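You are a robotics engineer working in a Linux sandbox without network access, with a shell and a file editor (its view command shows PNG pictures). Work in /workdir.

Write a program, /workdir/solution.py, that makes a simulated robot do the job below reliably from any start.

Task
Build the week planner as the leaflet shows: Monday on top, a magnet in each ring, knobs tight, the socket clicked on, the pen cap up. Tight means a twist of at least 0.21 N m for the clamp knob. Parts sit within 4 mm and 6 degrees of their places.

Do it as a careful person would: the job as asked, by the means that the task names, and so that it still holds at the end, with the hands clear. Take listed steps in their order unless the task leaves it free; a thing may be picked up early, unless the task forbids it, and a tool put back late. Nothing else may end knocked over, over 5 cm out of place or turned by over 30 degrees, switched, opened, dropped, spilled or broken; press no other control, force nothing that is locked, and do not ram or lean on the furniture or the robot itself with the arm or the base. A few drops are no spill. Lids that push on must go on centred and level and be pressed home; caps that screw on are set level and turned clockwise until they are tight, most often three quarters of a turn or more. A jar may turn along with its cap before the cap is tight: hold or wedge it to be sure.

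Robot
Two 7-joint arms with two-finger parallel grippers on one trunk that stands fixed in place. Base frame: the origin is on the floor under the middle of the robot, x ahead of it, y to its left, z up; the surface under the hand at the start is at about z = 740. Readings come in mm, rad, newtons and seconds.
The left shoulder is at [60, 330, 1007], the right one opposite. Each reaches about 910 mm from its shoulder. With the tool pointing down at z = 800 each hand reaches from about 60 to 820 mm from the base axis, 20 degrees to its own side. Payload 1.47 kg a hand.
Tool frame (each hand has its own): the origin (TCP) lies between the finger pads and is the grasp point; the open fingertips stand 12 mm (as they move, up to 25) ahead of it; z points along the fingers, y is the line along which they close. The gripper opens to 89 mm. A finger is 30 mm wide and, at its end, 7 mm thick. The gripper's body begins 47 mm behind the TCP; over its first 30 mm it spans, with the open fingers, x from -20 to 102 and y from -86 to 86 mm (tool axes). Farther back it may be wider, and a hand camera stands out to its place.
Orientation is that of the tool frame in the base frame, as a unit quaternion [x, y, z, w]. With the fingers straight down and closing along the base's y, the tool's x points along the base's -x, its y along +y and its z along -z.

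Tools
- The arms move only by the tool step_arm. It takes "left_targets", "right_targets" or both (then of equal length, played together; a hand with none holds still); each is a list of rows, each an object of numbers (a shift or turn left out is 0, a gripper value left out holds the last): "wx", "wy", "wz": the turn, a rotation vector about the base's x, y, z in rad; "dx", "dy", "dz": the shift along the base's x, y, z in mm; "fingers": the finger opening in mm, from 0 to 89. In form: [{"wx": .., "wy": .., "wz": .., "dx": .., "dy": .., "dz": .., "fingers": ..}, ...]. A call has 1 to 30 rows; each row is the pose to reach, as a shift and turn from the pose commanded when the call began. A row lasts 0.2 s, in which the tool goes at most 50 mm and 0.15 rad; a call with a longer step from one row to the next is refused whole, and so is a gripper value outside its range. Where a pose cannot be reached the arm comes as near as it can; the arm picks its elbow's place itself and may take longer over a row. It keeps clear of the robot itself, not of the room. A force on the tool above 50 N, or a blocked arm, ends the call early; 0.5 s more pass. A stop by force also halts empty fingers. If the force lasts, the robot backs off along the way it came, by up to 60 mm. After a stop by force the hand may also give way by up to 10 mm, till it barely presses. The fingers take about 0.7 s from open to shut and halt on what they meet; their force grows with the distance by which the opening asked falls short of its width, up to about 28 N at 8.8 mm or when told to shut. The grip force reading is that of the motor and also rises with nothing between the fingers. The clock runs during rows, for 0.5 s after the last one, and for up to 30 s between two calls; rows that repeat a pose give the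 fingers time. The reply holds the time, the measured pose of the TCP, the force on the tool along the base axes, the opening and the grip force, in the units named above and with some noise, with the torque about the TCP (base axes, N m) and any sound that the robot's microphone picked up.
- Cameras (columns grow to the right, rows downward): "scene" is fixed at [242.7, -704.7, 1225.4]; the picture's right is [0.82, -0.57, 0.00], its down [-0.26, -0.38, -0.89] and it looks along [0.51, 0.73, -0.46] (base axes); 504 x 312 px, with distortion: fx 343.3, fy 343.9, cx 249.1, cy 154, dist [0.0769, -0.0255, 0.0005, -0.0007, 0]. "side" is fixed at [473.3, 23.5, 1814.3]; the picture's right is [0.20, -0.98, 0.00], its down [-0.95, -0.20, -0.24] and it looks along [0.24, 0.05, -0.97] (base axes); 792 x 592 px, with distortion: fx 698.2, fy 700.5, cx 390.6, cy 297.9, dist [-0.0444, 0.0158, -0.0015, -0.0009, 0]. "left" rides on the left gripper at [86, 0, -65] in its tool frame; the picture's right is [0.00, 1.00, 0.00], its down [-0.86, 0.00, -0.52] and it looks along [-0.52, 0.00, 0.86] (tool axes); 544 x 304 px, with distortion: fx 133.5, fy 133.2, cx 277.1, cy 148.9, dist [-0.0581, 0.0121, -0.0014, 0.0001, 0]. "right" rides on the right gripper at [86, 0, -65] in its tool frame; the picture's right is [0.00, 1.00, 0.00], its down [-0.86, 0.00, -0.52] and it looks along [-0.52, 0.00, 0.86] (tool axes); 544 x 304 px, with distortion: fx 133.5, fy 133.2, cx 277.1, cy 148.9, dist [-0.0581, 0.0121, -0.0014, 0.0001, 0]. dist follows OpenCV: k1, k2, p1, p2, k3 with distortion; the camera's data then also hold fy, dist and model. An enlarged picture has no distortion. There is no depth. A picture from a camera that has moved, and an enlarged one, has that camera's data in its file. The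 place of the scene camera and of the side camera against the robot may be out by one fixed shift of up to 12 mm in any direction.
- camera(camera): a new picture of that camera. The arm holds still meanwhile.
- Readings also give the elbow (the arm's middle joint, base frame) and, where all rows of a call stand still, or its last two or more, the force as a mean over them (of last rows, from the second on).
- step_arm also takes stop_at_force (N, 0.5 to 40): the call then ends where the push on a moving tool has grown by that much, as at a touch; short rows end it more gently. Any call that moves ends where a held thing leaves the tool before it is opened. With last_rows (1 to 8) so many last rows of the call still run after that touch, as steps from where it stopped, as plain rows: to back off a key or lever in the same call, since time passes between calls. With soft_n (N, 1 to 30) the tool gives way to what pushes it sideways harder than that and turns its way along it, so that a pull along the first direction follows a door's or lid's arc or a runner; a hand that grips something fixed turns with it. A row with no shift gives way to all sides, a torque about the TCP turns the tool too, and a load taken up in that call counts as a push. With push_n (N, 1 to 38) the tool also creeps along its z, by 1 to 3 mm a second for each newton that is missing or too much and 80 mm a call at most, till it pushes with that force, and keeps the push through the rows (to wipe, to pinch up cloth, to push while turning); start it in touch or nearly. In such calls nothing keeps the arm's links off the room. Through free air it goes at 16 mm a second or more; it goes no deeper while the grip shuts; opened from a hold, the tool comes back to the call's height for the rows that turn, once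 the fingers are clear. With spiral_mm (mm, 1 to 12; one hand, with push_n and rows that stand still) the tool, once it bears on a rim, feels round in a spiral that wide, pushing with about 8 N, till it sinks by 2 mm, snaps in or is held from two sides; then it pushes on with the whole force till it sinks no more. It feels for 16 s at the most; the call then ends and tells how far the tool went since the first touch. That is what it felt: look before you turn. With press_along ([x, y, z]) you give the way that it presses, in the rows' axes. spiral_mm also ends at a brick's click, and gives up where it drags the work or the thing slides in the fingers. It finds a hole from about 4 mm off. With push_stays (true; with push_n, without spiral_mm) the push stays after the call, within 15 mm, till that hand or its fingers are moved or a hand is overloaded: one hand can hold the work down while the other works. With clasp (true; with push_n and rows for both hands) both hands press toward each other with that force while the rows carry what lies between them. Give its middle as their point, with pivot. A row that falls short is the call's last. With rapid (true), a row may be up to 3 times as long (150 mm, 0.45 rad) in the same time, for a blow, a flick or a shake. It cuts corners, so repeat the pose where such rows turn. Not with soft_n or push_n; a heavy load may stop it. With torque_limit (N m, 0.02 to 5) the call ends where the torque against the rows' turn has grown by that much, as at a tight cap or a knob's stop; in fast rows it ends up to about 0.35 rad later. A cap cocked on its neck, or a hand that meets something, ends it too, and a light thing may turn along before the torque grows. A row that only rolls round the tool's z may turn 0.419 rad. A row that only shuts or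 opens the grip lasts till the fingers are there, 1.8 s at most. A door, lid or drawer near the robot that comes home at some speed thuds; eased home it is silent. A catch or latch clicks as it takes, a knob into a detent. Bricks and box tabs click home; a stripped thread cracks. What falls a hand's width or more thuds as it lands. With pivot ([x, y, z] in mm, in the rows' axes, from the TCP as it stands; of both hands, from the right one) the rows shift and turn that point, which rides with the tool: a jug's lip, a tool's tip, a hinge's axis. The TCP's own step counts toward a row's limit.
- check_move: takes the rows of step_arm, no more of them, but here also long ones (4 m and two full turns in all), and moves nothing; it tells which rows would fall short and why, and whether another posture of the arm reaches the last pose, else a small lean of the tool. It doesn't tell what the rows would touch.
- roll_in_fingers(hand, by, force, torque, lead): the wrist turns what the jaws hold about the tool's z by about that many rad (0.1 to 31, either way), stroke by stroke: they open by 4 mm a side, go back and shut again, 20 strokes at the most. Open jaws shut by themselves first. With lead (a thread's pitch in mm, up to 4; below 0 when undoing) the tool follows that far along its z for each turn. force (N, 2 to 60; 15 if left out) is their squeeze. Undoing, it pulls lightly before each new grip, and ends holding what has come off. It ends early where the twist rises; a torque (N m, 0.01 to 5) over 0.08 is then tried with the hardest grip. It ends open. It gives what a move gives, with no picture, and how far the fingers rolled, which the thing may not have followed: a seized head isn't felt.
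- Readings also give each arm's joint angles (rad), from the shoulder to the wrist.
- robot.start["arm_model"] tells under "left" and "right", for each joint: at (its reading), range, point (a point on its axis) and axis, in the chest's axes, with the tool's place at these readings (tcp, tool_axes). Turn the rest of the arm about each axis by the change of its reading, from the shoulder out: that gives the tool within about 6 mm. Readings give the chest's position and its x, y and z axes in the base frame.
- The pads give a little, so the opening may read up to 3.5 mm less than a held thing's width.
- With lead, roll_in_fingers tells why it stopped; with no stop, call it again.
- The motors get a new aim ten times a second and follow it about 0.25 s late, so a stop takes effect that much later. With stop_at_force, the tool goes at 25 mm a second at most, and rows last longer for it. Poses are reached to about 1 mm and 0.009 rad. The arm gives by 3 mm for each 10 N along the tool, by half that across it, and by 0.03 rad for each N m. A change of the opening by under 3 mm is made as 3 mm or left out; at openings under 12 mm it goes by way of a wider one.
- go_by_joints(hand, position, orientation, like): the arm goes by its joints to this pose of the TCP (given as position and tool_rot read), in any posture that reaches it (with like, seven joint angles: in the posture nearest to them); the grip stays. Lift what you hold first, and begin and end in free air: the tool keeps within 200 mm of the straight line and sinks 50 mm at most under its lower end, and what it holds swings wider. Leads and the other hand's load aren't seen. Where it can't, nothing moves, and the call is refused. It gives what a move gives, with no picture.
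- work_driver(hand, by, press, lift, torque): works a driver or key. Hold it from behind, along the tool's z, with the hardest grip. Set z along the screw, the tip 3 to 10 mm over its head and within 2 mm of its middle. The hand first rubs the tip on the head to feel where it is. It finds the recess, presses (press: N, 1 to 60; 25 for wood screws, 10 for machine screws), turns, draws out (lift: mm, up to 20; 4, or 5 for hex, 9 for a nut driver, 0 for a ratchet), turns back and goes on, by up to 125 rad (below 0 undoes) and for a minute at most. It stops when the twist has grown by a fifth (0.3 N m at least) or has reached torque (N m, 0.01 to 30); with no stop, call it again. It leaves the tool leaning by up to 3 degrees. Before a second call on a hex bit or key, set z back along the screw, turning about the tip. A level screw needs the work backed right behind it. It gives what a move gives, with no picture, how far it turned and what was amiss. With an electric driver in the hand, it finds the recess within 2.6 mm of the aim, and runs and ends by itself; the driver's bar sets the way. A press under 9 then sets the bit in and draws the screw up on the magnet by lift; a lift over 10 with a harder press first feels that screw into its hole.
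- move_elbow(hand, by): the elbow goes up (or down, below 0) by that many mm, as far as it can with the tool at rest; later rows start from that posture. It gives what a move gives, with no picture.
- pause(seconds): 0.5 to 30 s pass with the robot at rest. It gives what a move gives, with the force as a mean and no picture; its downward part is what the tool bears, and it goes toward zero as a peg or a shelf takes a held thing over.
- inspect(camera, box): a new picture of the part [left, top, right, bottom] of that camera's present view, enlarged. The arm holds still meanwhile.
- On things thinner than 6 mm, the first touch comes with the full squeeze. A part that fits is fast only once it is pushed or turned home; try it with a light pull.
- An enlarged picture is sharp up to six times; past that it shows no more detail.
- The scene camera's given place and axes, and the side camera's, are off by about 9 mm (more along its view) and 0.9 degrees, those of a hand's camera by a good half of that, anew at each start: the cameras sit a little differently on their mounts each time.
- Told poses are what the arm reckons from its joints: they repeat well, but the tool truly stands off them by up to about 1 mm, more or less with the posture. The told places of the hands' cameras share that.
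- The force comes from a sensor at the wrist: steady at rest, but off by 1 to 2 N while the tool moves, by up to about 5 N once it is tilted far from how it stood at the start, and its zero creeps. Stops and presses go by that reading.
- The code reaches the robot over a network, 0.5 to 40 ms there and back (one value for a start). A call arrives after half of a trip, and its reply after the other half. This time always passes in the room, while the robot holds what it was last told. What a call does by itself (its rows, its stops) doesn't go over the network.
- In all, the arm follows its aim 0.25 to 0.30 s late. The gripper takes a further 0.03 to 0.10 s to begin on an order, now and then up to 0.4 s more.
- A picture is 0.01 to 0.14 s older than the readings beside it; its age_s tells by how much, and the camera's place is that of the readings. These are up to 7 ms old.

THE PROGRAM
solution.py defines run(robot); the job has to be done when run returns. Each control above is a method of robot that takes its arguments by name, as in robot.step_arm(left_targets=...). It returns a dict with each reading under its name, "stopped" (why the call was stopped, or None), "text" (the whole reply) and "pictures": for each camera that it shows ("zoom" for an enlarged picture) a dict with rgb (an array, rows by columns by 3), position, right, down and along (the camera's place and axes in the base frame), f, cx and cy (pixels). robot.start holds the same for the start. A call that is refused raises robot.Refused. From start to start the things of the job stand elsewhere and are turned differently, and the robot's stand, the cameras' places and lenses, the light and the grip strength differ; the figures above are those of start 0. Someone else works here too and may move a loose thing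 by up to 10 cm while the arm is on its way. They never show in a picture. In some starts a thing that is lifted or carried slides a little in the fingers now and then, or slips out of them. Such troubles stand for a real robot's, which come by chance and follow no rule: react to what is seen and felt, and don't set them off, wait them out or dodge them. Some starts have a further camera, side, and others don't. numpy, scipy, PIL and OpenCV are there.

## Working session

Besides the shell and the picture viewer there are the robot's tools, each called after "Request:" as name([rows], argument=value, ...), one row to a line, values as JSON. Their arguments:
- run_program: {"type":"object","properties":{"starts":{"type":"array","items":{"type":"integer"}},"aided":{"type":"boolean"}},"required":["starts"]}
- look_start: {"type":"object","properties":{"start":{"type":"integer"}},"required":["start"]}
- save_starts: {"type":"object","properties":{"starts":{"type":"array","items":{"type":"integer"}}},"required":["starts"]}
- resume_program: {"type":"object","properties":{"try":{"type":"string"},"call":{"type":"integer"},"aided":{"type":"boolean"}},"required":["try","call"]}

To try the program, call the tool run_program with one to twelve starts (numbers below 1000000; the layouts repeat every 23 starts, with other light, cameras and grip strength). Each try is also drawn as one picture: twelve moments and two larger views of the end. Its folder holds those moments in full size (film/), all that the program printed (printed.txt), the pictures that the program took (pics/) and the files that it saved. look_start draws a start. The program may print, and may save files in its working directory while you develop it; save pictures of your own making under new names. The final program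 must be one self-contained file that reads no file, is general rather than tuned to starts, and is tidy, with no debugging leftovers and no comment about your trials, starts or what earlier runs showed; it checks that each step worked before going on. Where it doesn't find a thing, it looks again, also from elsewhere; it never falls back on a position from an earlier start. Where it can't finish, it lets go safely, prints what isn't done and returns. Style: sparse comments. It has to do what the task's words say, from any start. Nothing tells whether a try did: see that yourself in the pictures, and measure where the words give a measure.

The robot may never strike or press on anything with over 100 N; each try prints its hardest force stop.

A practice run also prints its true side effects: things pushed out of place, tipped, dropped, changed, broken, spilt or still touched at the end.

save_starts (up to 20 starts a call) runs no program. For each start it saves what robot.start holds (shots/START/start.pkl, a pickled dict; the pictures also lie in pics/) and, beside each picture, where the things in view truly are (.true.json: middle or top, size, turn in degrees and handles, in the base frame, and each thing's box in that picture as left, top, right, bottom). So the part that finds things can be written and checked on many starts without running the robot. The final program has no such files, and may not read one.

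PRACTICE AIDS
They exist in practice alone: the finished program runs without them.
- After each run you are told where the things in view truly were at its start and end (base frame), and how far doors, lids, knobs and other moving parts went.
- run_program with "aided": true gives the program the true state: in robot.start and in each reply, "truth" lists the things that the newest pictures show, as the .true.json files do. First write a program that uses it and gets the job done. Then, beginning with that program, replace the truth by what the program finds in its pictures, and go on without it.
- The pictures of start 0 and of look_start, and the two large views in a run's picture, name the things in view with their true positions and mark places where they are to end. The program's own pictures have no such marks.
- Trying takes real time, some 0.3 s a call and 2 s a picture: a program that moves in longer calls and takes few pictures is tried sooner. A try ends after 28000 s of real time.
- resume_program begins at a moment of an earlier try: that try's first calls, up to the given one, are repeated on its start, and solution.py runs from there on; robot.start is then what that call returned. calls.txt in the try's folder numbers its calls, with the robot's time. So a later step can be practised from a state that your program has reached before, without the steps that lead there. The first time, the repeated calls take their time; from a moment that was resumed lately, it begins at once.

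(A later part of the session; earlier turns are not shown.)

```bash
cd /workdir && cat src/g_plan.py src/i_job.py
```

```text
# ---------------------------------------------------------------- planning how to hold things

HOVER = 60.0


def backed(tool, distance=HOVER):
    return shifted(tool, -distance * tool[:3, 2])


class Spot:
    """Where a part is met: the poses that serve equally, the straight way out and the holds that suit."""

    def __init__(self, poses, lift=45 * Z, suits=lambda hold: True, loose=False):
        self.poses, self.lift, self.suits, self.loose, self.known = poses, lift, suits, loose, {}

    def way_out(self, tool):
        """Where the empty hand goes: back along its fingers, or up out of a deep seat."""
        return shifted(tool, self.lift) if np.linalg.norm(self.lift) > 62 and tool[2, 2] < -0.8 else backed(tool)


class Berth:
    """One arm's way to take or leave a part at a spot with one hold."""

    def __init__(self, arm, hold, spot, pose, grasp, opening, postures, costs):
        self.arm, self.hold, self.spot, self.pose, self.grasp, self.opening = arm, hold, spot, pose, grasp, opening
        self.postures, self.costs, self.cost = postures, costs, costs.min() + hold.cost / 2


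class Leg:
    """A carry by one arm from one berth to another."""

    def __init__(self, take, leave):
        costs = (take.costs[:, None] + leave.costs + 1.5 * effort(take.postures[:, None], leave.postures)
                 + 0.5 * effort(take.postures, take.arm.joints)[:, None])
        twist = gap(take.pose @ take.grasp, leave.pose @ leave.grasp)[1]
        self.take, self.leave, self.cost = take, leave, costs.min() + take.hold.cost + twist / 200
        self.like = take.postures[costs.min(1).argmin()]


def total_cost(legs):
    return sum(leg.cost for leg in legs)


class Planner:
    """Finds holds, and stops on the way, with which a part gets from where it is to where it belongs."""

    def __init__(self, room, part, ignore=()):
        self.room, self.part = room, part
        self.holds = sorted(part.kind.holds, key=lambda hold: hold.cost)
        skip = [other for other in room.parts if other is part or other.rides(part) or other in ignore]
        self.obstacles = Boxes.join([*room.fixtures.values(), room.boxes(skip)])

    def opening(self, hold, tool, spot):
        """The widest opening with which the hand comes and goes untouched, and the room that it has."""
        shut = gripper_boxes(hold.width)
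        if any(shut.at(shifted(tool, spot.lift * s)).clearance(self.obstacles, 5) < 1 for s in (0, 0.3, 0.6, 1)):
            return None, 0
        for spare in (20, 13, 8):
            opening = min(hold.width + spare, 89)
            hand = gripper_boxes(opening)
            way = (spot.way_out(tool) - tool)[:3, 3]
            room = min(hand.at(shifted(tool, s * way)).clearance(self.obstacles, 9) for s in (0, 0.2, 0.5, 1))
            if room > 1 + spare / 8:
                return opening, min(room, spare / 2)
        return None, 0

    def berth(self, arm, hold, spot):
        """The cheapest way for this arm to meet the part at the spot with this hold, if there is any."""
        if (arm, hold) not in spot.known:
            grasps = [hold.tool, *hold.leans * spot.loose] if spot.suits(hold) else []
            found = (self.berth_with(arm, hold, spot, grasp) for grasp in grasps)
            spot.known[arm, hold] = next(filter(None, found), None)
        return spot.known[arm, hold]

    def berth_with(self, arm, hold, spot, grasp):
        tools = [pose @ grasp for pose in spot.poses]
        stretch = np.array([np.linalg.norm(backed(tool, 247)[:3, 3] - arm.chain.points[1]) for tool in tools])
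        found, tried = [], 0
        for i in np.argsort(np.abs(stretch - 470)):
            tool = tools[i]
            if stretch[i] > 715 or tool[2, 2] > 0.3 or len(found) > 2 or tried > 5:
                continue
            opening, room = self.opening(hold, tool, spot)
            if opening is not None:
                tried += 1
                postures, costs = arm.postures([tool, shifted(tool, spot.lift), spot.way_out(tool)], self.obstacles, 10)
                if len(costs):
                    costs += 2 / (room + 1) + (grasp is not hold.tool)
                    found.append(Berth(arm, hold, spot, spot.poses[i], grasp, opening, postures, costs))
        return min(found, key=lambda berth: berth.cost, default=None)

    def berths(self, spot, limit=30):
        """For each arm, the berths at the spot with the best holds."""
        return [berth for arm in self.room.arms
                for berth in itertools.islice(filter(None, (self.berth(arm, h, spot) for h in self.holds)), limit)]

    def direct(self, start, end, choices=None, enough=8):
        """The cheapest single carry from start to end, as a list of one leg or none."""
        found = []
        first, second = (start, end) if len(start.poses) < len(end.poses) else (end, start)
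        for hold, arm in choices or itertools.product(self.holds, self.room.arms):
            if len(found) >= enough and hold.cost > found[-1].take.hold.cost + 0.01 or len(found) >= 3 * enough:
                break
            if end.suits(hold) and self.berth(arm, hold, first) and self.berth(arm, hold, second):
                found.append(Leg(self.berth(arm, hold, start), self.berth(arm, hold, end)))
        return sorted(found, key=lambda leg: leg.cost)[:1]

    def relay(self, start, stops, end):
        """Two carries, with a new hold taken at one of the stops."""
        choices = [[(b.hold, b.arm) for b in sorted(self.berths(spot), key=lambda b: b.hold.cost)] for spot in (start, end)]
        found = []
        for stop in stops if all(choices) else ():
            legs = self.direct(start, stop, choices[0], 3)
            legs += self.direct(stop, end, choices[1], 3) if legs else []
            found += [legs] * (len(legs) == 2)
            if len(found) >= 4:
                break
        return min(found, key=total_cost, default=[])

    def handover(self, start, end):
        """Two carries, with the part passed from hand to hand."""
        pairs = [(a, b) for a in self.berths(start) for b in self.berths(end) if a.arm is not b.arm]
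        found = []
        for a, b in sorted(pairs, key=lambda pair: pair[0].cost + pair[1].cost):
            tools = [a.hold.tool, b.hold.tool]
            hands = [Boxes.join(gripper_boxes(c.hold.width + 20).at(backed(c.hold.tool, s)) for s in (0, HOVER)) for c in (a, b)]
            span = backed(tools[0], 200)[:3, 3] - backed(tools[1], 200)[:3, 3]
            if np.linalg.norm(span) < 220 or hands[0].clearance(hands[1]) < 16:
                continue
            middle = (tools[0][:3, 3] + tools[1][:3, 3]) / 2
            for ahead, at in (((0.5, 0, -1), (590, 0, TABLE + 170)), ((1, 0, -0.5), (590, 0, TABLE + 200)),
                              ((0.5, 0, -1), (520, 0, TABLE + 290)), ((1, 0, -0.5), (580, 0, TABLE + 340))):
                R = Rotation.align_vectors([a.arm.side * Y, unit(np.array(ahead, float))],
                                           [unit(span), tools[0][:3, 2] + tools[1][:3, 2]])[0].as_matrix()
                spot = Spot([frame(at - R @ middle, R)], 0 * Z)
                if self.part.shape.boxes.at(spot.poses[0]).clearance(self.obstacles) > 25:
                    give, take = self.berth(a.arm, a.hold, spot), self.berth(b.arm, b.hold, spot)
                    if give and take:
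                        found.append([Leg(a, give), Leg(take, b)])
                        break
            if len(found) >= 6:
                break
        return min(found, key=total_cost, default=[])


# ---------------------------------------------------------------- the job

KNOB_TORQUE, SOCKET_PRESS, MAGNET_SAG = 0.3, 40.0, 4.2
SIDES = (('right', 1), ('left', -1))


class Job(Handler):
    def __init__(self, robot):
        super().__init__(Room(robot))
        self.base, self.rail = Part('base', base_kind()), Part('head rail', rail_kind())
        self.posts = self.several('post', post_kind(), 2)
        self.strips = [Part(f'{day} strip', strip_kind(colour)) for day, colour in DAYS.items()]
        self.knobs, self.magnets = self.several('knob', knob_kind(), 2), self.several('magnet', magnet_kind(), 5)
        self.eraser, self.socket = Part('eraser', eraser_kind()), Part('socket', socket_kind())
        self.pen = Part('pen', pen_kind())
        self.rings = {}
        self.room.parts = [self.base, self.rail, *self.posts, *self.strips, self.pen, self.socket, *self.magnets,
                           self.eraser, *self.knobs]

    @staticmethod
    def several(name, kind, count):
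        return [Part(name, kind) for _ in range(count)]

    def place_base(self):
        """Draws the base near and squares it, so that both hands reach all of the finished planner."""
        base = self.base
        small = [*self.magnets, *self.knobs, self.socket, self.eraser]
        fixed = Boxes.join([self.room.boxes([base, *small]), self.room.fixtures['rack'], self.room.fixtures['leaflet']])
        zone = Boxes.spanning([(-140, 140), (-66, 60), (0, 40)])

        def in_the_way(T):
            return [part for part in small if part.pose is not None and zone.at(T).clearance(part.boxes) < 10]

        def cost(T):
            squeeze = 30 - base.shape.boxes.at(T).clearance(fixed)
            stretch = max(np.hypot(T[0, 3] - 40, abs(T[1, 3]) + 210) - 644, 0)
            return len(in_the_way(T)) + abs(T[0, 3] - 624) / 30 + abs(T[1, 3]) / 80 + (squeeze / 12) ** 2 + stretch

        goal = min((frame((x, y, TABLE), about(Z, -90)) for x in range(616, 641, 8) for y in range(-20, 130, 8)), key=cost)
        self.reserved = Boxes.spanning([(-150, 150), (-75, 200), (0, 40)]).at(goal)
        for part in in_the_way(goal):
            self.move_aside(part)
        spot = Spot([goal], 35 * Z)
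        if not Planner(self.room, base).direct(self.here(base), spot):
            ways = [(base.centre[0] - 690) * np.array([-1, slope, 0]) for slope in (0, -0.2, 0.2, -0.4, 0.4)]
            way = max(ways, key=lambda way: min(base.boxes.at(frame(s * way)).clearance(fixed, 20) for s in (0.3, 0.6, 1)))
            self.reserved = Boxes.join([self.reserved, zone.at(base.pose)])
            for part in in_the_way(shifted(base.pose, way)):
                self.move_aside(part)
            self.rake(way)
        self.set_down(base, self.bring(base, spot))

    def rake(self, way):
        """Drags the base nearer with the fingertips hooked behind its ridge."""
        base, opening = self.base, 60
        for pitch, arm in itertools.product((30, 40, 50), self.room.arms):
            R, behind = tool_axes(90, pitch), 45 + 13 * np.tan(np.radians(pitch))
            hook = frame((0, behind, RIDGE_TOP - 13) - R @ (-16, 0, fingertip(opening)), R)
            tool, obstacles = base.pose @ hook, arm.obstacles()
            poses = [shifted(tool, 50 * Z), tool, shifted(tool, way)]
            if gripper_boxes(opening).at(tool).clearance(obstacles) > 2 and len(arm.postures(poses, obstacles)[1]):
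                self.make_way(arm.other, base.centre)
                arm.travel(poses[0], poses[1:], opening=opening)
                self.look_at(arm, base)
                if not arm.line(base.pose @ hook, 5, stop_at_force=6):
                    arm.shift(way, 8, stop_at_force=20)
                arm.shift(5 * base.pose[:3, 1])
                arm.shift(50 * Z)
                base.put(shifted(base.pose, way))
                return self.survey()
        raise Trouble('the base is out of reach')

    def site(self, x, y, z, R=np.eye(3)):
        return self.base.pose @ frame((x, y, z), R)

    def fit_in(self, part, goal, depth, **options):
        if part.is_at(goal, 3):
            return part.put(part.pose, self.base)
        berth = self.insert(part, goal, depth, **options)
        self.let_go(part, berth, self.base)
        self.confirm(berth.arm.other, part)

    def stand_post(self, side):
        goal = self.site(side * HOLE_X, RIDGE_Y, POST_FOOT, about(Z, 90 + 90 * side))
        self.fit_in(self.nearest(self.posts, goal[:3, 3]), goal, RIDGE_TOP - POST_FOOT)

    def slide_strip(self, level):
        height = RIDGE_TOP + level * STRIP_HEIGHT
        self.fit_in(self.strips[level], self.site(0, RIDGE_Y, height), POST_FOOT + POST_BODY - height)

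    def lay_rail(self):
        self.fit_in(self.rail, self.site(0, RIDGE_Y, POST_FOOT + POST_BODY), POST_LENGTH - POST_BODY)

    def screw_knob(self, side):
        """Sets a knob on its stud, centres the fingers on it and turns it till it is tight."""
        goal = self.site(side * STUD_X, RIDGE_Y, RAIL_TOP)
        knob, depth = self.nearest(self.knobs, goal[:3, 3]), POST_FOOT + POST_LENGTH - RAIL_TOP
        berth = self.insert(knob, goal, depth, lambda hold: hold.tool[2, 2] < -0.999, slack=depth - 3.5)
        arm = berth.arm
        self.park(arm.other)
        knob.put(knob.pose, self.base)
        arm.grip(berth.opening)
        axis = Sighting(knob.kind, knob.pose, [self.view_of(arm, knob)], (1.5, 1.5, 0.3, 0.3, 0.3, 0)).pose[:2, 3]
        knob.put(berth.pose, self.base)
        for _ in range(9):
            centred = frame((*axis, goal[2, 3] + 5 + fingertip(30)), tool_axes(heading(arm.aim[:3, 0]), 0))
            arm.line(centred, 5, stop_at_force=8)
            reply = self.room.call('roll_in_fingers', hand=arm.hand, by=8.5, torque=KNOB_TORQUE, lead=1.25)['text']
            arm.aim = arm.pose
            if 'rose to the torque' in reply or 'shut on nothing' in reply:
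                break
        self.let_go(knob, berth, self.base)
        if 'shut on nothing' in reply:
            knob.put(None)
            raise Trouble('the knob has fallen off')
        if 'rose to the torque' not in reply:
            raise DeadEnd('the knob does not get tight')
        self.confirm(arm, knob)

    def nearest(self, parts, point):
        loose = [part for part in parts if part.pose is not None and not part.rides(self.base)]
        if not loose:
            raise Trouble(f'no {parts[0].name} is to be seen')
        return min(loose, key=lambda part: np.linalg.norm(part.centre - point))

    def find_rings(self):
        """Looks at the planner from the front for where the rings are printed."""
        arm, faces = self.room.left, [placed(strip.pose, strip.kind.inner[:20]) for strip in self.strips]
        self.make_way(arm.other, self.base.centre)
        self.watch(arm, np.vstack(faces), self.base.pose[:3, 1], self.strips)
        view = self.view_on_site(arm, None, np.vstack([grown(strip, strip.pose, 15) for strip in self.strips]))
        places = np.arange(-85, 85, 0.5)
        centres = np.array([[(x, -3, STRIP_HEIGHT / 2 + z) for x in places] for z in np.arange(-2, 2.1, 0.5)])
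        for level, strip in enumerate(self.strips):
            def light(radius):
                points = placed(strip.pose, circle(radius, 0)[:, [0, 2, 1]] + centres.reshape(-1, 1, 3))
                return sample(view.image, view.project(points)).sum(2)

            contrast = np.percentile(np.minimum(light(10), light(14)) / light(12), 35, axis=1)
            contrast = contrast.reshape(centres.shape[:2]).max(0) - 1
            x = places[contrast.argmax()]
            if contrast.max() < 0.02 + contrast[np.abs(places - x) > 4].max():
                raise Trouble(f'the ring on the {strip.name} is not to be seen')
            self.rings[level] = frame((x, -3, STRIP_HEIGHT / 2), about(X, 90))
        for level, strip in enumerate(self.strips):
            strip.shape.loop(placed(self.rings[level], circle(12, 0)), -Y).done()

    def stick_magnet(self, level):
        """Sets a magnet on its ring with the fingers at its sides, and slides it to the middle if it settles off it."""
        ring = self.strips[level].pose @ self.rings[level]
        magnet, out, around = self.nearest(self.magnets, ring[:3, 3]), ring[:3, 2], placed(ring, circle(70, 0))
        spot = Spot([ring @ spin for spin in magnet.kind.spins[6::12]], 35 * out, lambda hold: hold.tool[2, 2] < -0.8)
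        berth = self.bring(magnet, spot)
        arm, seated = berth.arm, berth.pose @ inverse(magnet.offset)
        self.view_on_site(arm, magnet, around, 0.35)
        rest, sag = arm.weigh()[0], MAGNET_SAG
        arm.line(shifted(seated, 8 * out), 8, stop_at_force=3)
        for allowed in (2.4, 2.4, 2.7, 3.0, 3.3, 3.6, 4.0):
            rise = self.press_on(arm, seated, out, rest, sag)
            magnet.put(berth.pose, self.base)
            arm.grip(berth.opening)
            views = [self.view_on_site(arm, magnet, around, 0)]
            sighting = Sighting(magnet.kind, ring, views, (4, 4, 0.7, 0.5, 0.5, 0), ring[:3, :3])
            seen, miss = sighting.quality > 0.12, ring[:3, :2] @ placed(inverse(ring), sighting.pose[:3, 3])[:2]
            if seen and np.linalg.norm(miss) < allowed:
                return arm.line(backed(arm.aim), 20)
            sag = np.clip(rise - miss[2], 1, 7) if seen and rise else sag
            arm.slide(shifted(seated, miss * seen), out, 5)
            arm.grip(4)
            if arm.width < 10:
                self.let_go(magnet, berth)
                magnet.put(None)
                raise Trouble('the magnet has fallen off')
        self.let_go(magnet, berth, self.base)
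        raise DeadEnd('the magnet does not stay in its ring')

    @staticmethod
    def press_on(arm, seated, out, rest, sag):
        """Touches the held magnet to its strip, higher if it does not cling yet and so will sag; tells by how much."""
        for rise in (0, sag) * 2:
            arm.slide(shifted(seated, rise * Z), out, 1)
            arm.creep(-out, 1.2, 20, rest)
            clings = arm.creep(out, 1.0, 5, rest)
            if clings == (rise == 0):
                break
        arm.creep(-out, 0 if clings else 1.2, 8, rest)
        return rise

    def stow_eraser(self):
        self.fit_in(self.eraser, self.site(*POCKET, POCKET_FLOOR), PLATE_TOP - POCKET_FLOOR)

    def fit_socket(self):
        socket, goal, snaps = self.socket, self.site(*SOCKET_STUD, PLATE_TOP), self.room.snaps
        if not socket.is_at(goal, 8):
            berth = self.insert(socket, goal, 8, slack=7.3)
            if self.room.snaps == snaps and (socket.pose - goal)[2, 3] < 2:
                berth.arm.shift(berth.spot.lift, 8)
                socket.regrip(socket.pose @ socket.kind.lookalikes[1])
                raise Trouble('the socket is upside down')
            self.let_go(socket, berth, self.base)
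        self.confirm(self.click_socket(), socket)

    def click_socket(self):
        """Presses the socket home with a fingertip on either side of its rim; tells which arm did."""
        top, opening, snaps = self.site(*SOCKET_STUD, SOCKET_TOP), 15, self.room.snaps
        for pitch, roll, arm in itertools.product((15, 25, 35), (0, 180), self.room.arms[::-1]):
            R = tool_axes(90, pitch) @ about(Z, roll)
            edge = np.array([16 if roll else -16, 0, fingertip(opening)])
            tool, obstacles = top @ frame(-R @ edge, R), arm.obstacles([self.socket])
            poses = [backed(shifted(tool, 15 * Z), 40), shifted(tool, 15 * Z), shifted(tool, -10 * Z)]
            if gripper_boxes(opening).at(tool).clearance(obstacles) > 8 and len(arm.postures(poses, obstacles)[1]):
                break
        else:
            raise DeadEnd('no hand can press on the socket')
        self.make_way(arm.other, top[:3, 3])
        arm.travel(poses[0], poses[1:], opening=opening)
        arm.line(poses[1], 10)
        rest = arm.weigh()[0]
        arm.line(tool, 3, stop_at_force=4)
        for _ in range(45):
            force, height = arm.wrench[0] - rest, (arm.pose - tool)[2, 3]
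            home = self.room.snaps > snaps or force[2] > SOCKET_PRESS and height < 1.5
            if home or force[2] > SOCKET_PRESS or height < -5:
                break
            arm.shift(np.r_[0.15 * force[:2], -1.5])
        arm.line(poses[1], 5)
        arm.line(poses[0])
        arm.grip(60)
        if height < -5:
            self.socket.put(None)
        if not home:
            raise Trouble('the socket has not clicked on')
        return arm

    def stand_pen(self):
        self.fit_in(self.pen, self.site(*SOCKET_STUD, PEN_FLOOR), SOCKET_TOP - PEN_FLOOR)

    def steps(self):
        yield 'finding the parts', self.start
        yield 'placing the base', self.place_base
        yield from ((f'the {name} post', self.stand_post, side) for name, side in SIDES)
        yield from ((f'the {day} strip', self.slide_strip, level) for level, day in enumerate(DAYS))
        yield 'the head rail', self.lay_rail
        yield from ((f'the {name} knob', self.screw_knob, side) for name, side in SIDES)
        yield 'finding the rings', self.find_rings
        yield from ((f'the {day} magnet', self.stick_magnet, level) for level, day in reversed(list(enumerate(DAYS))))
        yield 'the eraser', self.stow_eraser
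        yield 'the socket', self.fit_socket
        yield 'the pen', self.stand_pen


def run(robot):
    job = Job(robot)
    steps = list(job.steps())
    try:
        while steps:
            job.attempt(*steps[0][1:])
            steps.pop(0)
        print('The week planner is built.')
    except (Trouble, DeadEnd) as reason:
        print(f'Stopped, as {reason}. Not done: ' + ', '.join(name for name, *_ in steps) + '.')
    finally:
        job.stand_clear()
```

```bash
cd /workdir && cat src/h_handling.py
```

```text
# ---------------------------------------------------------------- looking, taking and setting down

STATIONS = (('left', 600, 340), ('right', 610, -300), ('right', 600, 30))
SPARE_STATIONS = (('left', 520, 560), ('right', 520, -540), ('left', 520, 150), ('right', 690, -380), ('right', 520, -140))
WORK_AREA = (-600, 715)
RETRIES = 8
ABOVE_RIM = 25.0
SEARCH = ((0, 0), (0, 1.8), (0, -1.8), (1.8, 0), (-1.8, 0), (0, 3.5), (0, -3.5), (3.5, 0), (-3.5, 0))
RELAY_POINTS = ((540, 0), (540, -200), (540, 200), (620, -480), (620, 520))


def grown(part, T, margin):
    low, high = part.shape.low - margin, part.shape.high + margin
    return placed(T, list(itertools.product(*zip(low, high))))


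class Handler:
    """Keeps track of the parts and moves them about."""

    def __init__(self, room):
        self.room, self.edge, self.reserved = room, None, Boxes.join([])
        self.surveys, self.handled = 0, None

    def start(self):
        for arm in self.room.arms:
            for x, y in ((600, 330), (640, 470), (680, 200)):
                arm.travel(frame((x, y * arm.side, TABLE + 250), tool_axes(0, 30)))
                if arm.calibrate() > 0.6:
                    break
            else:
                raise Trouble(f'the {arm.hand} camera does not show its fingers clearly')
            view = arm.picture()
            ground = np.array([(x, y, TABLE) for x in range(520, 860, 8) for y in range(-560, 560, 8)])
            arm.white = np.median(view.values(view.image, ground[view.sees(ground)]), 0) / TABLE_COLOUR
        self.survey()

    def overview(self, stations):
        views = []
        for hand, x, y in stations:
            arm, y = getattr(self.room, hand), y + (0, 0, 50, -50)[self.surveys % 4]
            try:
                self.make_way(arm.other, np.array([x, y, TABLE + 280]))
                arm.travel(frame((x, y, TABLE + 280), tool_axes(0, 30)), opening=89)
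            except Trouble:
                continue
            tall = self.room.boxes([part for part in self.room.parts if part.carrier is None])
            for near, far in ((x - 110, x + 220), (x + 190, x + 520)):
                view = arm.picture([(near, y - 290, TABLE), (far, y + 290, TABLE)])
                views.append(view.block(Boxes.join([view.blockers, tall])))
        return views

    def survey(self):
        """Finds the loose parts that are not where they were, from further stations if need be."""
        views = self.overview(STATIONS)
        if self.edge is None:
            chart = Map(views)
            self.edge = chart.table_edge()
            self.room.fixtures.update(leaflet=chart.leaflet(), rack=chart.rack(self.edge))
        former = {part: part.pose for part in self.room.parts if part.carrier is None}
        lost = [part for part in former if part is self.handled or part.pose is None or self.gone(part, views)]
        for part in lost:
            part.put(None)
        if not self.identify(lost, former, views):
            self.identify(lost, former, views + self.overview(SPARE_STATIONS))
        for part in lost:
            part.put(former[part] if part.pose is None else part.pose)
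        self.surveys += 1

    def gone(self, part, views):
        sighting = self.sight(part.kind, part.pose, views)
        return sighting.fit.count > 10 and (sighting.quality < 0.25 or not part.is_at(sighting.pose, 6))

    def identify(self, parts, former, views):
        """Looks for those of the parts whose places are unknown; tells whether all were found."""
        chart = Map(views)
        ground = np.stack(np.broadcast_arrays(chart.XS[:, None], chart.YS, TABLE + 1), -1)
        behind = self.room.fixtures['leaflet'].distances(ground.reshape(-1, 3)).min(0, initial=99) < 5
        allowed = ~behind.reshape(ground.shape[:2]) & (ground[..., 0] > self.edge) & (np.abs(ground[..., 1]) < 700)
        for kind in dict.fromkeys(part.kind for part in parts if part.pose is None):
            alike = [part for part in self.room.parts if part.kind is kind]
            guesses = [guess for up in kind.ups for guess in chart.guesses(kind, up, allowed, len(alike) + 2)]
            sightings = [(merit, self.sight(kind, self.supported(kind, T), views)) for merit, T in guesses]
            for merit, sighting in sorted(sightings, key=lambda s: -s[0] / 2 - s[1].quality):
                part, least = next((part for part in alike if part.pose is None), None), 0.35 if self.surveys else 0.53
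                if part and merit / 2 + sighting.quality > least and self.vacant(kind, sighting.pose):
                    likely = frame(R=about(Z, -90)) if former[part] is None else former[part]
                    pose = min((sighting.pose @ flip for flip in kind.lookalikes), key=lambda T: gap(T, likely)[1])
                    sigma = (4, 4, 0.3, 0, 0, 2)
                    part.put(Sighting(kind, pose, sighting.views, sigma).best_lookalike(sigma).pose)
                    if self.surveys and (part is self.handled or not part.is_at(likely, 6)):
                        self.examine(part)
        return all(part.pose is not None for part in parts)

    def vacant(self, kind, T):
        """Tells whether a part could be at T; once things have fallen, it may lie on others, or across its like."""
        boxes, long = kind.shape.boxes.at(T), T[:3, :3] @ kind.long
        for other in self.room.parts:
            if other.pose is not None and other.boxes.clearance(boxes) < -5:
                across = kind.slender and other.kind.slender and abs(long @ other.pose[:3, :3] @ other.kind.long) < 0.97
                if not self.surveys or other.kind.colour == kind.colour and not across:
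                    return False
        return True

    def examine(self, part):
        """Measures a part that may have fallen anyhow in three close views, and forgets it if they do not show it."""
        kind, guess, views = part.kind, part.pose, []
        arm = self.room.left if part.centre[1] > self.room.parts[0].centre[1] else self.room.right
        self.make_way(arm.other, part.centre)
        for line in unit(np.array([(1, 1, -1.3), (1, 0, -3), (1, -1, -1.3)])):
            with contextlib.suppress(Trouble):
                self.watch(arm, placed(guess, kind.inner), 2 * line, [part], dips=(45, 70))
                views.append(self.view_of(arm, part, 80 if kind.slender else 35, shade=0.9 if kind.colour == 'light' else 0.4))
        if views:
            sighting = fallen_sighting(kind, guess, views, self.edge + 3, self.room.random)
            part.put(None)
            part.put(sighting.pose if sighting.quality > 0.3 and self.vacant(kind, sighting.pose) else None)

    def supported(self, kind, T):
        """A pose on the table, raised if the part lies in the rack or in its cradle."""
        foot = np.r_[placed(T, kind.shape.middle)[:2], TABLE]
        in_rack = self.room.fixtures['rack'].distances(foot[None]).min(initial=9) < 1
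        return shifted(T, max(in_rack * RACK_FLOOR, kind.cradle) * Z)

    @staticmethod
    def sight(kind, T, views, sigma=(5, 5, 0.5, 0, 0, 4)):
        corners = placed(T, kind.shape.corners[::3])

        def sharpness(view):
            return view.sees(corners).mean() ** 3 * view.f / np.sum((view.eye - corners.mean(0)) ** 2)

        return Sighting(kind, T, sorted(views, key=sharpness)[-2:], sigma)

    def make_way(self, arm, point, distance=330):
        """Sends an idle arm off to its own side if it is near the point."""
        if not arm.load and (arm.body().distances(point[None]).min() < distance - 120 or arm.pose[1, 3] * arm.side < 200):
            self.park(arm)

    def park(self, arm):
        places = ((430, 520, 270, 20), (480, 480, 320, 45), (520, 440, 300, 70))
        if not any(arm.reach(frame((x, y * arm.side, TABLE + z), tool_axes(0, pitch))) for x, y, z, pitch in places):
            raise Trouble(f'the {arm.hand} arm cannot get out of the way')

    def view_of(self, arm, part, margin=12, shade=0.4):
        view, fixtures = arm.picture(grown(part, part.pose, margin)), self.room.fixtures
        view.shade = shade
        return view.block(Boxes.join([view.blockers, self.room.boxes([part]), fixtures['rack'], fixtures['leaflet']]))

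    def look_at(self, arm, part):
        """Measures a part where it lies or is held; fails if it is no longer there."""
        view, kind, held = self.view_of(arm, part, 18), part.kind, isinstance(part.carrier, Arm)
        sigma = (1.5, 1.5, 1.5, 0.5, 0.5, 0.5) if held else (4, 4, 1, 0.2, 0.2, 3)
        sighting = Sighting(kind, part.pose, [view], sigma).or_slid(sigma)
        if held and sighting.quality < 0.45:
            return
        if sighting.quality < 0.3:
            raise Trouble(f'the {part.name} is not where it was')
        doubtful = sighting.marks and sighting.mismatch > 0.3
        best = sighting.best_lookalike(np.array(sigma) / 2, 0.15) if doubtful else sighting
        sunk = 0 if held else (part.centre - placed(best.pose, part.shape.middle))[2]
        part.put(shifted(best.pose, sunk * Z), part.carrier)
        if best is not sighting:
            raise Trouble(f'the {part.name} lies another way round')

    def look_in_hand(self, arm, part):
        """Follows how the part slides in the fingers by comparing looks; fails if it has slipped out."""
        part.check_held()
        tool, views, kind = arm.pose, [self.view_of(arm, part)], part.kind
        grasp = tool[:3, :3], tool[:3, 3]
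        if part.looks is None:
            sighting = Sighting(kind, part.pose, views, (1.5, 0.3, 0.7, 0.2, 0.4, 0.3), *grasp)
            across = tool[:3, 0] @ (placed(sighting.pose, part.shape.middle) - part.centre)
            part.put(shifted(part.pose, across * tool[:3, 0] * (not kind.slender)), arm)
            part.looks = inverse(tool) @ sighting.pose
            return
        former, wide = tool @ part.looks, (3, 0.2, 3, 0.2, 3, 0.2)
        same = Sighting(kind, former, views, (0.5, 0.2, 0.5, 0.2, 0.3, 0.2), *grasp)
        moved = Sighting(kind, former, views, wide, *grasp).or_slid(wide)
        if moved.fit.score > max(same.fit.score + 0.15, 0.3) and moved.quality > same.quality:
            part.regrip(moved.pose @ inverse(former) @ part.pose)
            part.looks = inverse(tool) @ moved.pose

    def watch(self, arm, points, line, skip, avoid=(), dips=(12, 27, 45)):
        """Takes a free hand to where its camera sees the points, as nearly along the line as may be."""
        centre, distance = (points.min(0) + points.max(0)) / 2, 150 + 0.35 * np.linalg.norm(np.ptp(points, axis=0))
        screens = Boxes.join([arm.other.body(), self.room.boxes(skip)])
        obstacles, hand, stands = Boxes.join([arm.obstacles(), *avoid]), gripper_boxes(89), []
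        for yaw, dip, lean, far in itertools.product(range(-100, 101, 20), dips, (15, 35), (1, 1.3)):
            sight, R = about(Z, yaw) @ about(Y, dip) @ X, tool_axes(yaw, 121 - dip - lean)
            T = frame(centre - far * distance * sight - R @ arm.mount[:3, 3], R)
            cost = far / 3 + yaw * arm.side / 900 + max(TABLE + 120 - T[2, 3], 0) / 150
            stands.append((cost - abs(sight @ line) - 1.5 * arm.sees_from(T, points, screens), T))
        fit = (T for _, T in sorted(stands, key=lambda stand: stand[0])
               if hand.at(T).clearance(obstacles) > 25 and arm.postures([T], obstacles, 10)[1].min(initial=99) < 5)
        if not any(arm.reach(T, opening=89, avoid=avoid) for T in itertools.islice(fit, 6)):
            raise Trouble(f'the {arm.hand} hand has nowhere to watch from')

    def view_on_site(self, arm, part, points, least=0.48):
        """A view of the part whose camera pose is trued up by what it shows of the planner so far."""
        base, built = self.room.parts[0], Shape(2.5)
        for other in self.room.parts:
            if other is base or other.rides(base) and other is not part:
                built.include(other.shape, inverse(base.pose) @ other.pose)
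        view = arm.picture(points)
        hands, view.shade = view.blockers, 0.4
        loose = self.room.boxes([other for other in self.room.parts if other is base or other.rides(base) and other is not part])
        fit = Fit([(built.done(), view.block(Boxes.join([hands, loose])))], base.pose, (2, 2, 2, 0.3, 0.3, 0.4), pivot=points.mean(0))
        if fit.score < least:
            raise Trouble('the base is not where it was')
        view.pose = base.pose @ inverse(fit.pose) @ view.pose
        return view.block(Boxes.join([hands, self.room.boxes([part])]))

    def line_up(self, part, seat):
        """Measures how a held part stands to the rim of its seat; the fingers hide so much of a short one that it takes both cameras."""
        arm, kind, ends = part.carrier, part.kind, grown(part, seat, 20)
        tool, points = arm.pose, np.vstack([grown(part, part.pose, 15), ends, ends - 20 * Z])
        views = [self.view_on_site(arm.other, part, points)]
        if not kind.slender:
            with contextlib.suppress(Trouble):
                views.append(self.view_on_site(arm, part, points))
        sigma, grasp = (3, 0.5, 3, 0.3, 2, 0.3), (tool[:3, :3], tool[:3, 3])
        best = Sighting(kind, part.pose, views, sigma, *grasp).or_slid(sigma)
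        for angle in (8, -8, 16, -16, 24, -24):
            if best.quality < 0.4:
                other = Sighting(kind, turned(part.pose, about(tool[:3, 1], angle), tool[:3, 3]), views, sigma, *grasp)
                best = other if other.quality > max(best.quality + 0.1, 0.4) else best
        if best.marks and best.mismatch > 0.3:
            best = best.best_lookalike(np.array(sigma) / 4, 0.15)
        change = gap(best.pose, part.pose)
        if best.quality > 0.3:
            part.regrip(best.pose)
            part.looks = None
        return change[0] < 8 and change[1] < 5 if best.quality > 0.3 else not kind.slender

    def confirm(self, arm, part):
        """Checks that a part sits where it was put."""
        sigma = (2, 2, 2, 1, 1, 1)
        sighting = Sighting(part.kind, part.pose, [self.view_on_site(arm, part, grown(part, part.pose, 30))], sigma)
        if sighting.quality < 0.25 or np.linalg.norm(placed(sighting.pose, part.shape.middle) - part.centre) > 4:
            part.put(part.pose)
            raise Trouble(f'the {part.name} is not in its place')

    def take(self, part, leg):
        berth, giver, self.handled = leg.take, part.carrier, part
        arm, hold = berth.arm, berth.hold
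        if not isinstance(giver, Arm):
            part.put(berth.pose, giver)
            self.make_way(arm.other, part.centre)
        tool = part.pose @ berth.grasp
        arm.travel(backed(tool), [tool, shifted(tool, berth.spot.lift)], leg.like, berth.opening)
        self.look_at(arm, part)
        tool = part.pose @ berth.grasp
        if arm.line(backed(tool, 35)) or arm.line(tool, 5, stop_at_force=8):
            arm.line(backed(tool))
            raise Trouble(f'something is in the way of the {part.name}')
        arm.grip(max(hold.width - 12, 0))
        if not hold.fits(arm.width) or arm.width > hold.width + 2.5:
            arm.grip(berth.opening)
            arm.line(backed(tool))
            raise Trouble(f'the {part.name} is not between the fingers')
        part.put(arm.pose @ inverse(hold.tool), arm)
        part.hold, part.looks = hold, None
        self.look_in_hand(arm, part)
        if isinstance(giver, Arm):
            giver.grip(min(giver.width + 16, 89))
            giver.line(backed(giver.aim))
            self.park(giver)
        else:
            arm.shift(berth.spot.lift, 15)
        self.look_in_hand(arm, part)

    def carry(self, part, berth):
        """Brings the held part to where its straight way into the spot begins."""
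        arm = berth.arm
        tool = berth.pose @ inverse(part.offset)
        self.make_way(arm.other, tool[:3, 3])
        arm.travel(shifted(tool, berth.spot.lift), [tool, berth.spot.way_out(tool)])
        self.look_in_hand(arm, part)

    def bring(self, part, goal):
        """Carries the part to just before the goal, changing the hold on the way if need be."""
        if part.pose is None:
            raise Trouble(f'the {part.name} is not to be seen')
        if isinstance(part.carrier, Arm):
            berth = Planner(self.room, part).berth(part.carrier, part.hold, goal)
            if berth:
                self.carry(part, berth)
                return berth
            self.put_away(part.carrier, part)
        for _ in range(4):
            planner, start = Planner(self.room, part), self.here(part)
            legs = planner.direct(start, goal)
            if not legs and part.kind.slender:
                legs = planner.handover(start, goal)
            if legs:
                for leg in legs:
                    self.take(part, leg)
                    self.carry(part, leg.leave)
                return legs[-1].leave
            if not planner.berths(start, 1):
                self.clear_round(part)
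                continue
            yaws = (0, 90, 180, 270)[:1 if part.kind.round and part.pose[2, 2] > 0.9 else 4]
            legs = planner.relay(start, self.free_spots(part, RELAY_POINTS, part.kind.ups, yaws), goal)
            if not legs and part.pose[2, 2] < -0.9:
                on_side = self.free_spots(part, RELAY_POINTS, part.kind.ups[1:], yaws)
                legs = next(filter(None, (planner.direct(start, stop) for stop in on_side)), [])
            if not legs:
                break
            self.take(part, legs[0])
            self.carry(part, legs[0].leave)
            self.set_down(part, legs[0].leave)
        raise Trouble(f'there is no way to bring the {part.name} to its place')

    def attempt(self, step, *arguments):
        """Runs a step; after a mishap it frees the hands, looks round again and repeats it."""
        for mishaps in itertools.count():
            try:
                if mishaps:
                    self.recover()
                return step(*arguments)
            except Trouble:
                if mishaps == RETRIES:
                    raise

    def recover(self):
        for arm in self.room.arms:
            self.free_hand(arm)
        self.survey()

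    def free_hand(self, arm):
        """Puts down what the hand holds and draws it back from whatever is near."""
        for part in [part for part in self.room.parts if part.carrier is arm]:
            self.put_away(arm, part)
        if arm.hand_boxes().at(arm.pose).clearance(arm.obstacles()) < 8:
            arm.line(backed(arm.aim), 10, stop_at_force=10)

    def stand_clear(self):
        for step, arm in itertools.product((self.free_hand, self.park), self.room.arms):
            with contextlib.suppress(Trouble):
                step(arm)

    def put_away(self, arm, part):
        """Sets a held part down wherever its hold allows."""
        if not part.hold.fits(arm.width):
            return part.put(None)
        planner, kind = Planner(self.room, part), part.kind
        near = [np.clip(part.centre[:2], (0, -450), (620, 450)), *RELAY_POINTS]
        for rise in (0, 5, 12, 24):
            for spot in self.free_spots(part, near, kind.ups, (0, 90, 45, 135)):
                for poses in (spot.poses, [T @ flip for T in spot.poses for flip in kind.lookalikes]):
                    berth = planner.berth(arm, part.hold, Spot([shifted(T, rise * Z) for T in poses]))
                    if berth:
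                        self.carry(part, berth)
                        return self.set_down(part, berth)
        raise Trouble(f'there is no room to put the {part.name} down')

    def insert(self, part, goal, depth, suits=lambda hold: True, press=5.0, slack=3.0):
        """Brings a part over a seat of this depth and lowers it in; where it catches on the rim, it tries round about."""
        spot, offsets = Spot([goal @ spin for spin in part.kind.spins], (depth + ABOVE_RIM) * Z, suits), list(SEARCH)
        for _ in range(3):
            berth = self.bring(part, spot)
            arm, goal, rim = berth.arm, berth.pose, shifted(berth.pose, depth * Z)
            lowered = arm.body().at(frame(-spot.lift))
            points = np.vstack([placed(T, part.kind.inner[:30]) for T in (part.pose, rim, goal)])
            line = arm.pose[:3, 1] * (1 if part.kind.slender else 0.2)
            self.watch(arm.other, points, line, [part], [lowered, lowered.at(frame(-HOVER * arm.pose[:3, 2]))])
            aside = unit(np.cross(Z, arm.pose[:3, 1]))
            while offsets and self.line_up(part, rim):
                across, along = offsets.pop(0)
                if self.lower(part, shifted(goal, across * aside + along * np.cross(aside, Z)), depth, press) < slack:
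                    return berth
                arm.shift((goal[2, 3] - part.pose[2, 3]) * Z + spot.lift, 8)
                part.check_held()
            if not offsets:
                break
        raise Trouble(f'the {part.name} does not go in')

    @staticmethod
    def lower(part, goal, depth, press):
        """Moves a held part to its seat in small steps, giving way sideways, till it bears; tells what is left to go."""
        arm, tool, up = part.carrier, goal @ inverse(part.offset), goal[:3, 2]
        arm.line(shifted(tool, (depth + ABOVE_RIM) * up), 10)
        rest, height, nudges = arm.weigh(), depth + 3, 0
        arm.line(shifted(tool, (depth + 4) * up), 5, stop_at_force=5)
        while height > -6:
            stopped = arm.line(shifted(tool, height * up), 4, stop_at_force=press + 3)
            force, torque = arm.wrench - rest
            push, reached = force @ up, (part.pose - goal)[:3, 3] @ up
            side = force - push * up
            if reached > 4.5 and (stopped or push > 3.5 or abs(torque @ tool[:3, 1]) > 0.25 and push > 1.2):
                if np.linalg.norm(side) < 0.5 or nudges == 4:
                    break
                tool, height, nudges = shifted(tool, 0.8 * unit(side)), reached - 0.3, nudges + 1
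            elif stopped or push > press:
                break
            else:
                tool = shifted(tool, 0.2 * (side - np.clip(side, -0.6, 0.6)))
                height -= 1 if height > depth - 6 or height < 4.5 else min(height - 4, 10)
        return (part.pose - goal)[:3, 3] @ up

    def clear_round(self, part):
        """Drags a flat part into the open, or moves aside the neighbour that keeps the fingers off a part."""
        if np.ptp(placed(part.pose, part.shape.corners)[:, 2]) < 10 and self.drag(part):
            return
        loose = [other for other in self.room.parts[1:] if other.carrier is None and other.pose is not None]
        for other in sorted(loose, key=lambda p: p.boxes.clearance(part.boxes, 99))[:4]:
            if other is not part and Planner(self.room, part, [other]).berths(self.here(part), 1):
                return self.move_aside(other, part.boxes)
        raise Trouble(f'the {part.name} is out of reach')

    def drag_ways(self, part):
        """Ways into the open for a flat part, first along its length and then nearer: the corner and the end."""
        fixtures, along = self.room.fixtures, part.pose[:3, :3] @ part.kind.long
        others = Boxes.join([fixtures['rack'], fixtures['leaflet'], self.room.boxes([part])])
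        least, planner = min(part.boxes.clearance(others), 6) - 1.5, Planner(self.room, part)
        ways = itertools.product(range(-300, 301, 20), range(-40, 200, 20))
        for slide, pull in sorted(ways, key=lambda way: np.abs(way).sum()):
            corner, end = slide * along, slide * along - pull * X
            offsets = [*np.linspace(0 * X, corner, 12), *np.linspace(corner, end, 6)]
            if (self.on_table(part, shifted(part.pose, end)) and part.boxes.at(frame(end)).clearance(others) > 15
                    and all(part.boxes.at(frame(offset)).clearance(others) > least for offset in offsets)
                    and planner.berths(Spot([shifted(part.pose, end + 20 * X)]), 1)):
                yield corner, end, offsets

    def drag(self, part):
        """Slides a flat part into the open with two fingertips pressed on its top; tells whether there was a way."""
        start, along, opening = part.pose, part.pose[:3, :3] @ part.kind.long, 70
        top = np.r_[part.centre[:2], placed(start, part.shape.corners)[:, 2].max()]
        ahead = heading(np.cross(along, Z)) % 180
        for corner, end, offsets in itertools.islice(self.drag_ways(part), 12):
            for pitch, yaw, arm in itertools.product((15, 30), (ahead, ahead - 180), self.room.arms):
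                R = tool_axes(yaw, pitch)
                tool, obstacles = frame(top - R @ (-16, 0, fingertip(opening)), R), arm.obstacles([part])
                poses = [shifted(tool, offset) for offset in (50 * Z, 0 * Z, corner, end, end + 50 * Z)]
                room = min(gripper_boxes(opening).at(shifted(tool, offset)).clearance(obstacles) for offset in offsets)
                if room > 2 and len(arm.postures(poses, obstacles, 10)[1]):
                    self.make_way(arm.other, top)
                    arm.travel(poses[0], poses[1:], opening=opening)
                    self.look_at(arm, part)
                    tool = part.pose @ inverse(start) @ tool
                    arm.line(shifted(tool, 8 * Z))
                    arm.line(shifted(tool, -5 * Z), 1, stop_at_force=7)
                    if not arm.shift(corner, 10):
                        arm.shift(end - corner, 10)
                    arm.shift(50 * Z)
                    part.put(shifted(part.pose, end))
                    self.look_at(arm, part)
                    return True
        return False

    def move_aside(self, part, away_from=None):
        planner, start = Planner(self.room, part), self.here(part)
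        up = max(part.kind.ups, key=lambda v: abs(v @ part.pose[2, :3]))
        up = up * np.sign(up @ part.pose[2, :3])
        yaw = heading(part.pose[:3, :3] @ part.kind.resting(up)[0, :3])
        near = [np.clip(part.centre[:2], (0, -450), (620, 450)), *RELAY_POINTS]
        for spot in self.free_spots(part, near, [up], [yaw], away_from):
            for leg in planner.direct(start, spot):
                self.take(part, leg)
                self.carry(part, leg.leave)
                return self.set_down(part, leg.leave)
        raise Trouble(f'the {part.name} cannot be moved aside')

    def let_go(self, part, berth, carrier=None):
        arm = berth.arm
        part.put(berth.pose, carrier)
        arm.grip(berth.opening)
        arm.line(berth.spot.way_out(arm.aim), 20)

    def set_down(self, part, berth):
        arm = berth.arm
        tool = berth.pose @ inverse(part.offset)
        if not arm.line(shifted(tool, 5 * Z), 5, stop_at_force=8):
            arm.line(shifted(tool, -1.5 * Z), 1, stop_at_force=6)
        self.let_go(part, berth)
        self.look_at(arm, part)

    def free_spots(self, part, near, ups, yaws, away_from=None):
        """Clear places on the table, nearest first to each of the given points in turn."""
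        taken = Boxes.join([self.room.boxes([part]), self.reserved, self.room.fixtures['leaflet'],
                            self.room.fixtures['rack'], away_from or self.reserved])
        grid = np.array([(x, y) for x in np.arange(self.edge + 40, 800, 20) for y in range(-560, 580, 20)])
        for (up, yaw), point in itertools.product(itertools.product(ups, yaws), near):
            for x, y in grid[np.argsort(np.linalg.norm(grid - point, axis=1))[:250]]:
                T = part.kind.resting(up, x, y, yaw)
                if self.on_table(part, T) and part.shape.boxes.at(T).clearance(taken) > 27:
                    yield Spot([T @ spin for spin in part.kind.spins])
                    break

    def on_table(self, part, T):
        x, y, _ = placed(T, part.shape.corners).T
        return x.min() > self.edge + 22 and y.min() > WORK_AREA[0] and y.max() < WORK_AREA[1]

    def here(self, part):
        """The spot where a part lies, with a lift that takes it out of any seat."""
        others = self.room.boxes([other for other in self.room.parts if other is part or other.rides(part)])
        lift = next((z for z in range(45, 200, 15) if part.boxes.at(frame(z * Z)).clearance(others) > 1), 45)
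        return Spot([part.pose @ spin for spin in part.kind.spins], (lift + 10 * (lift > 45)) * Z, loose=True)
```

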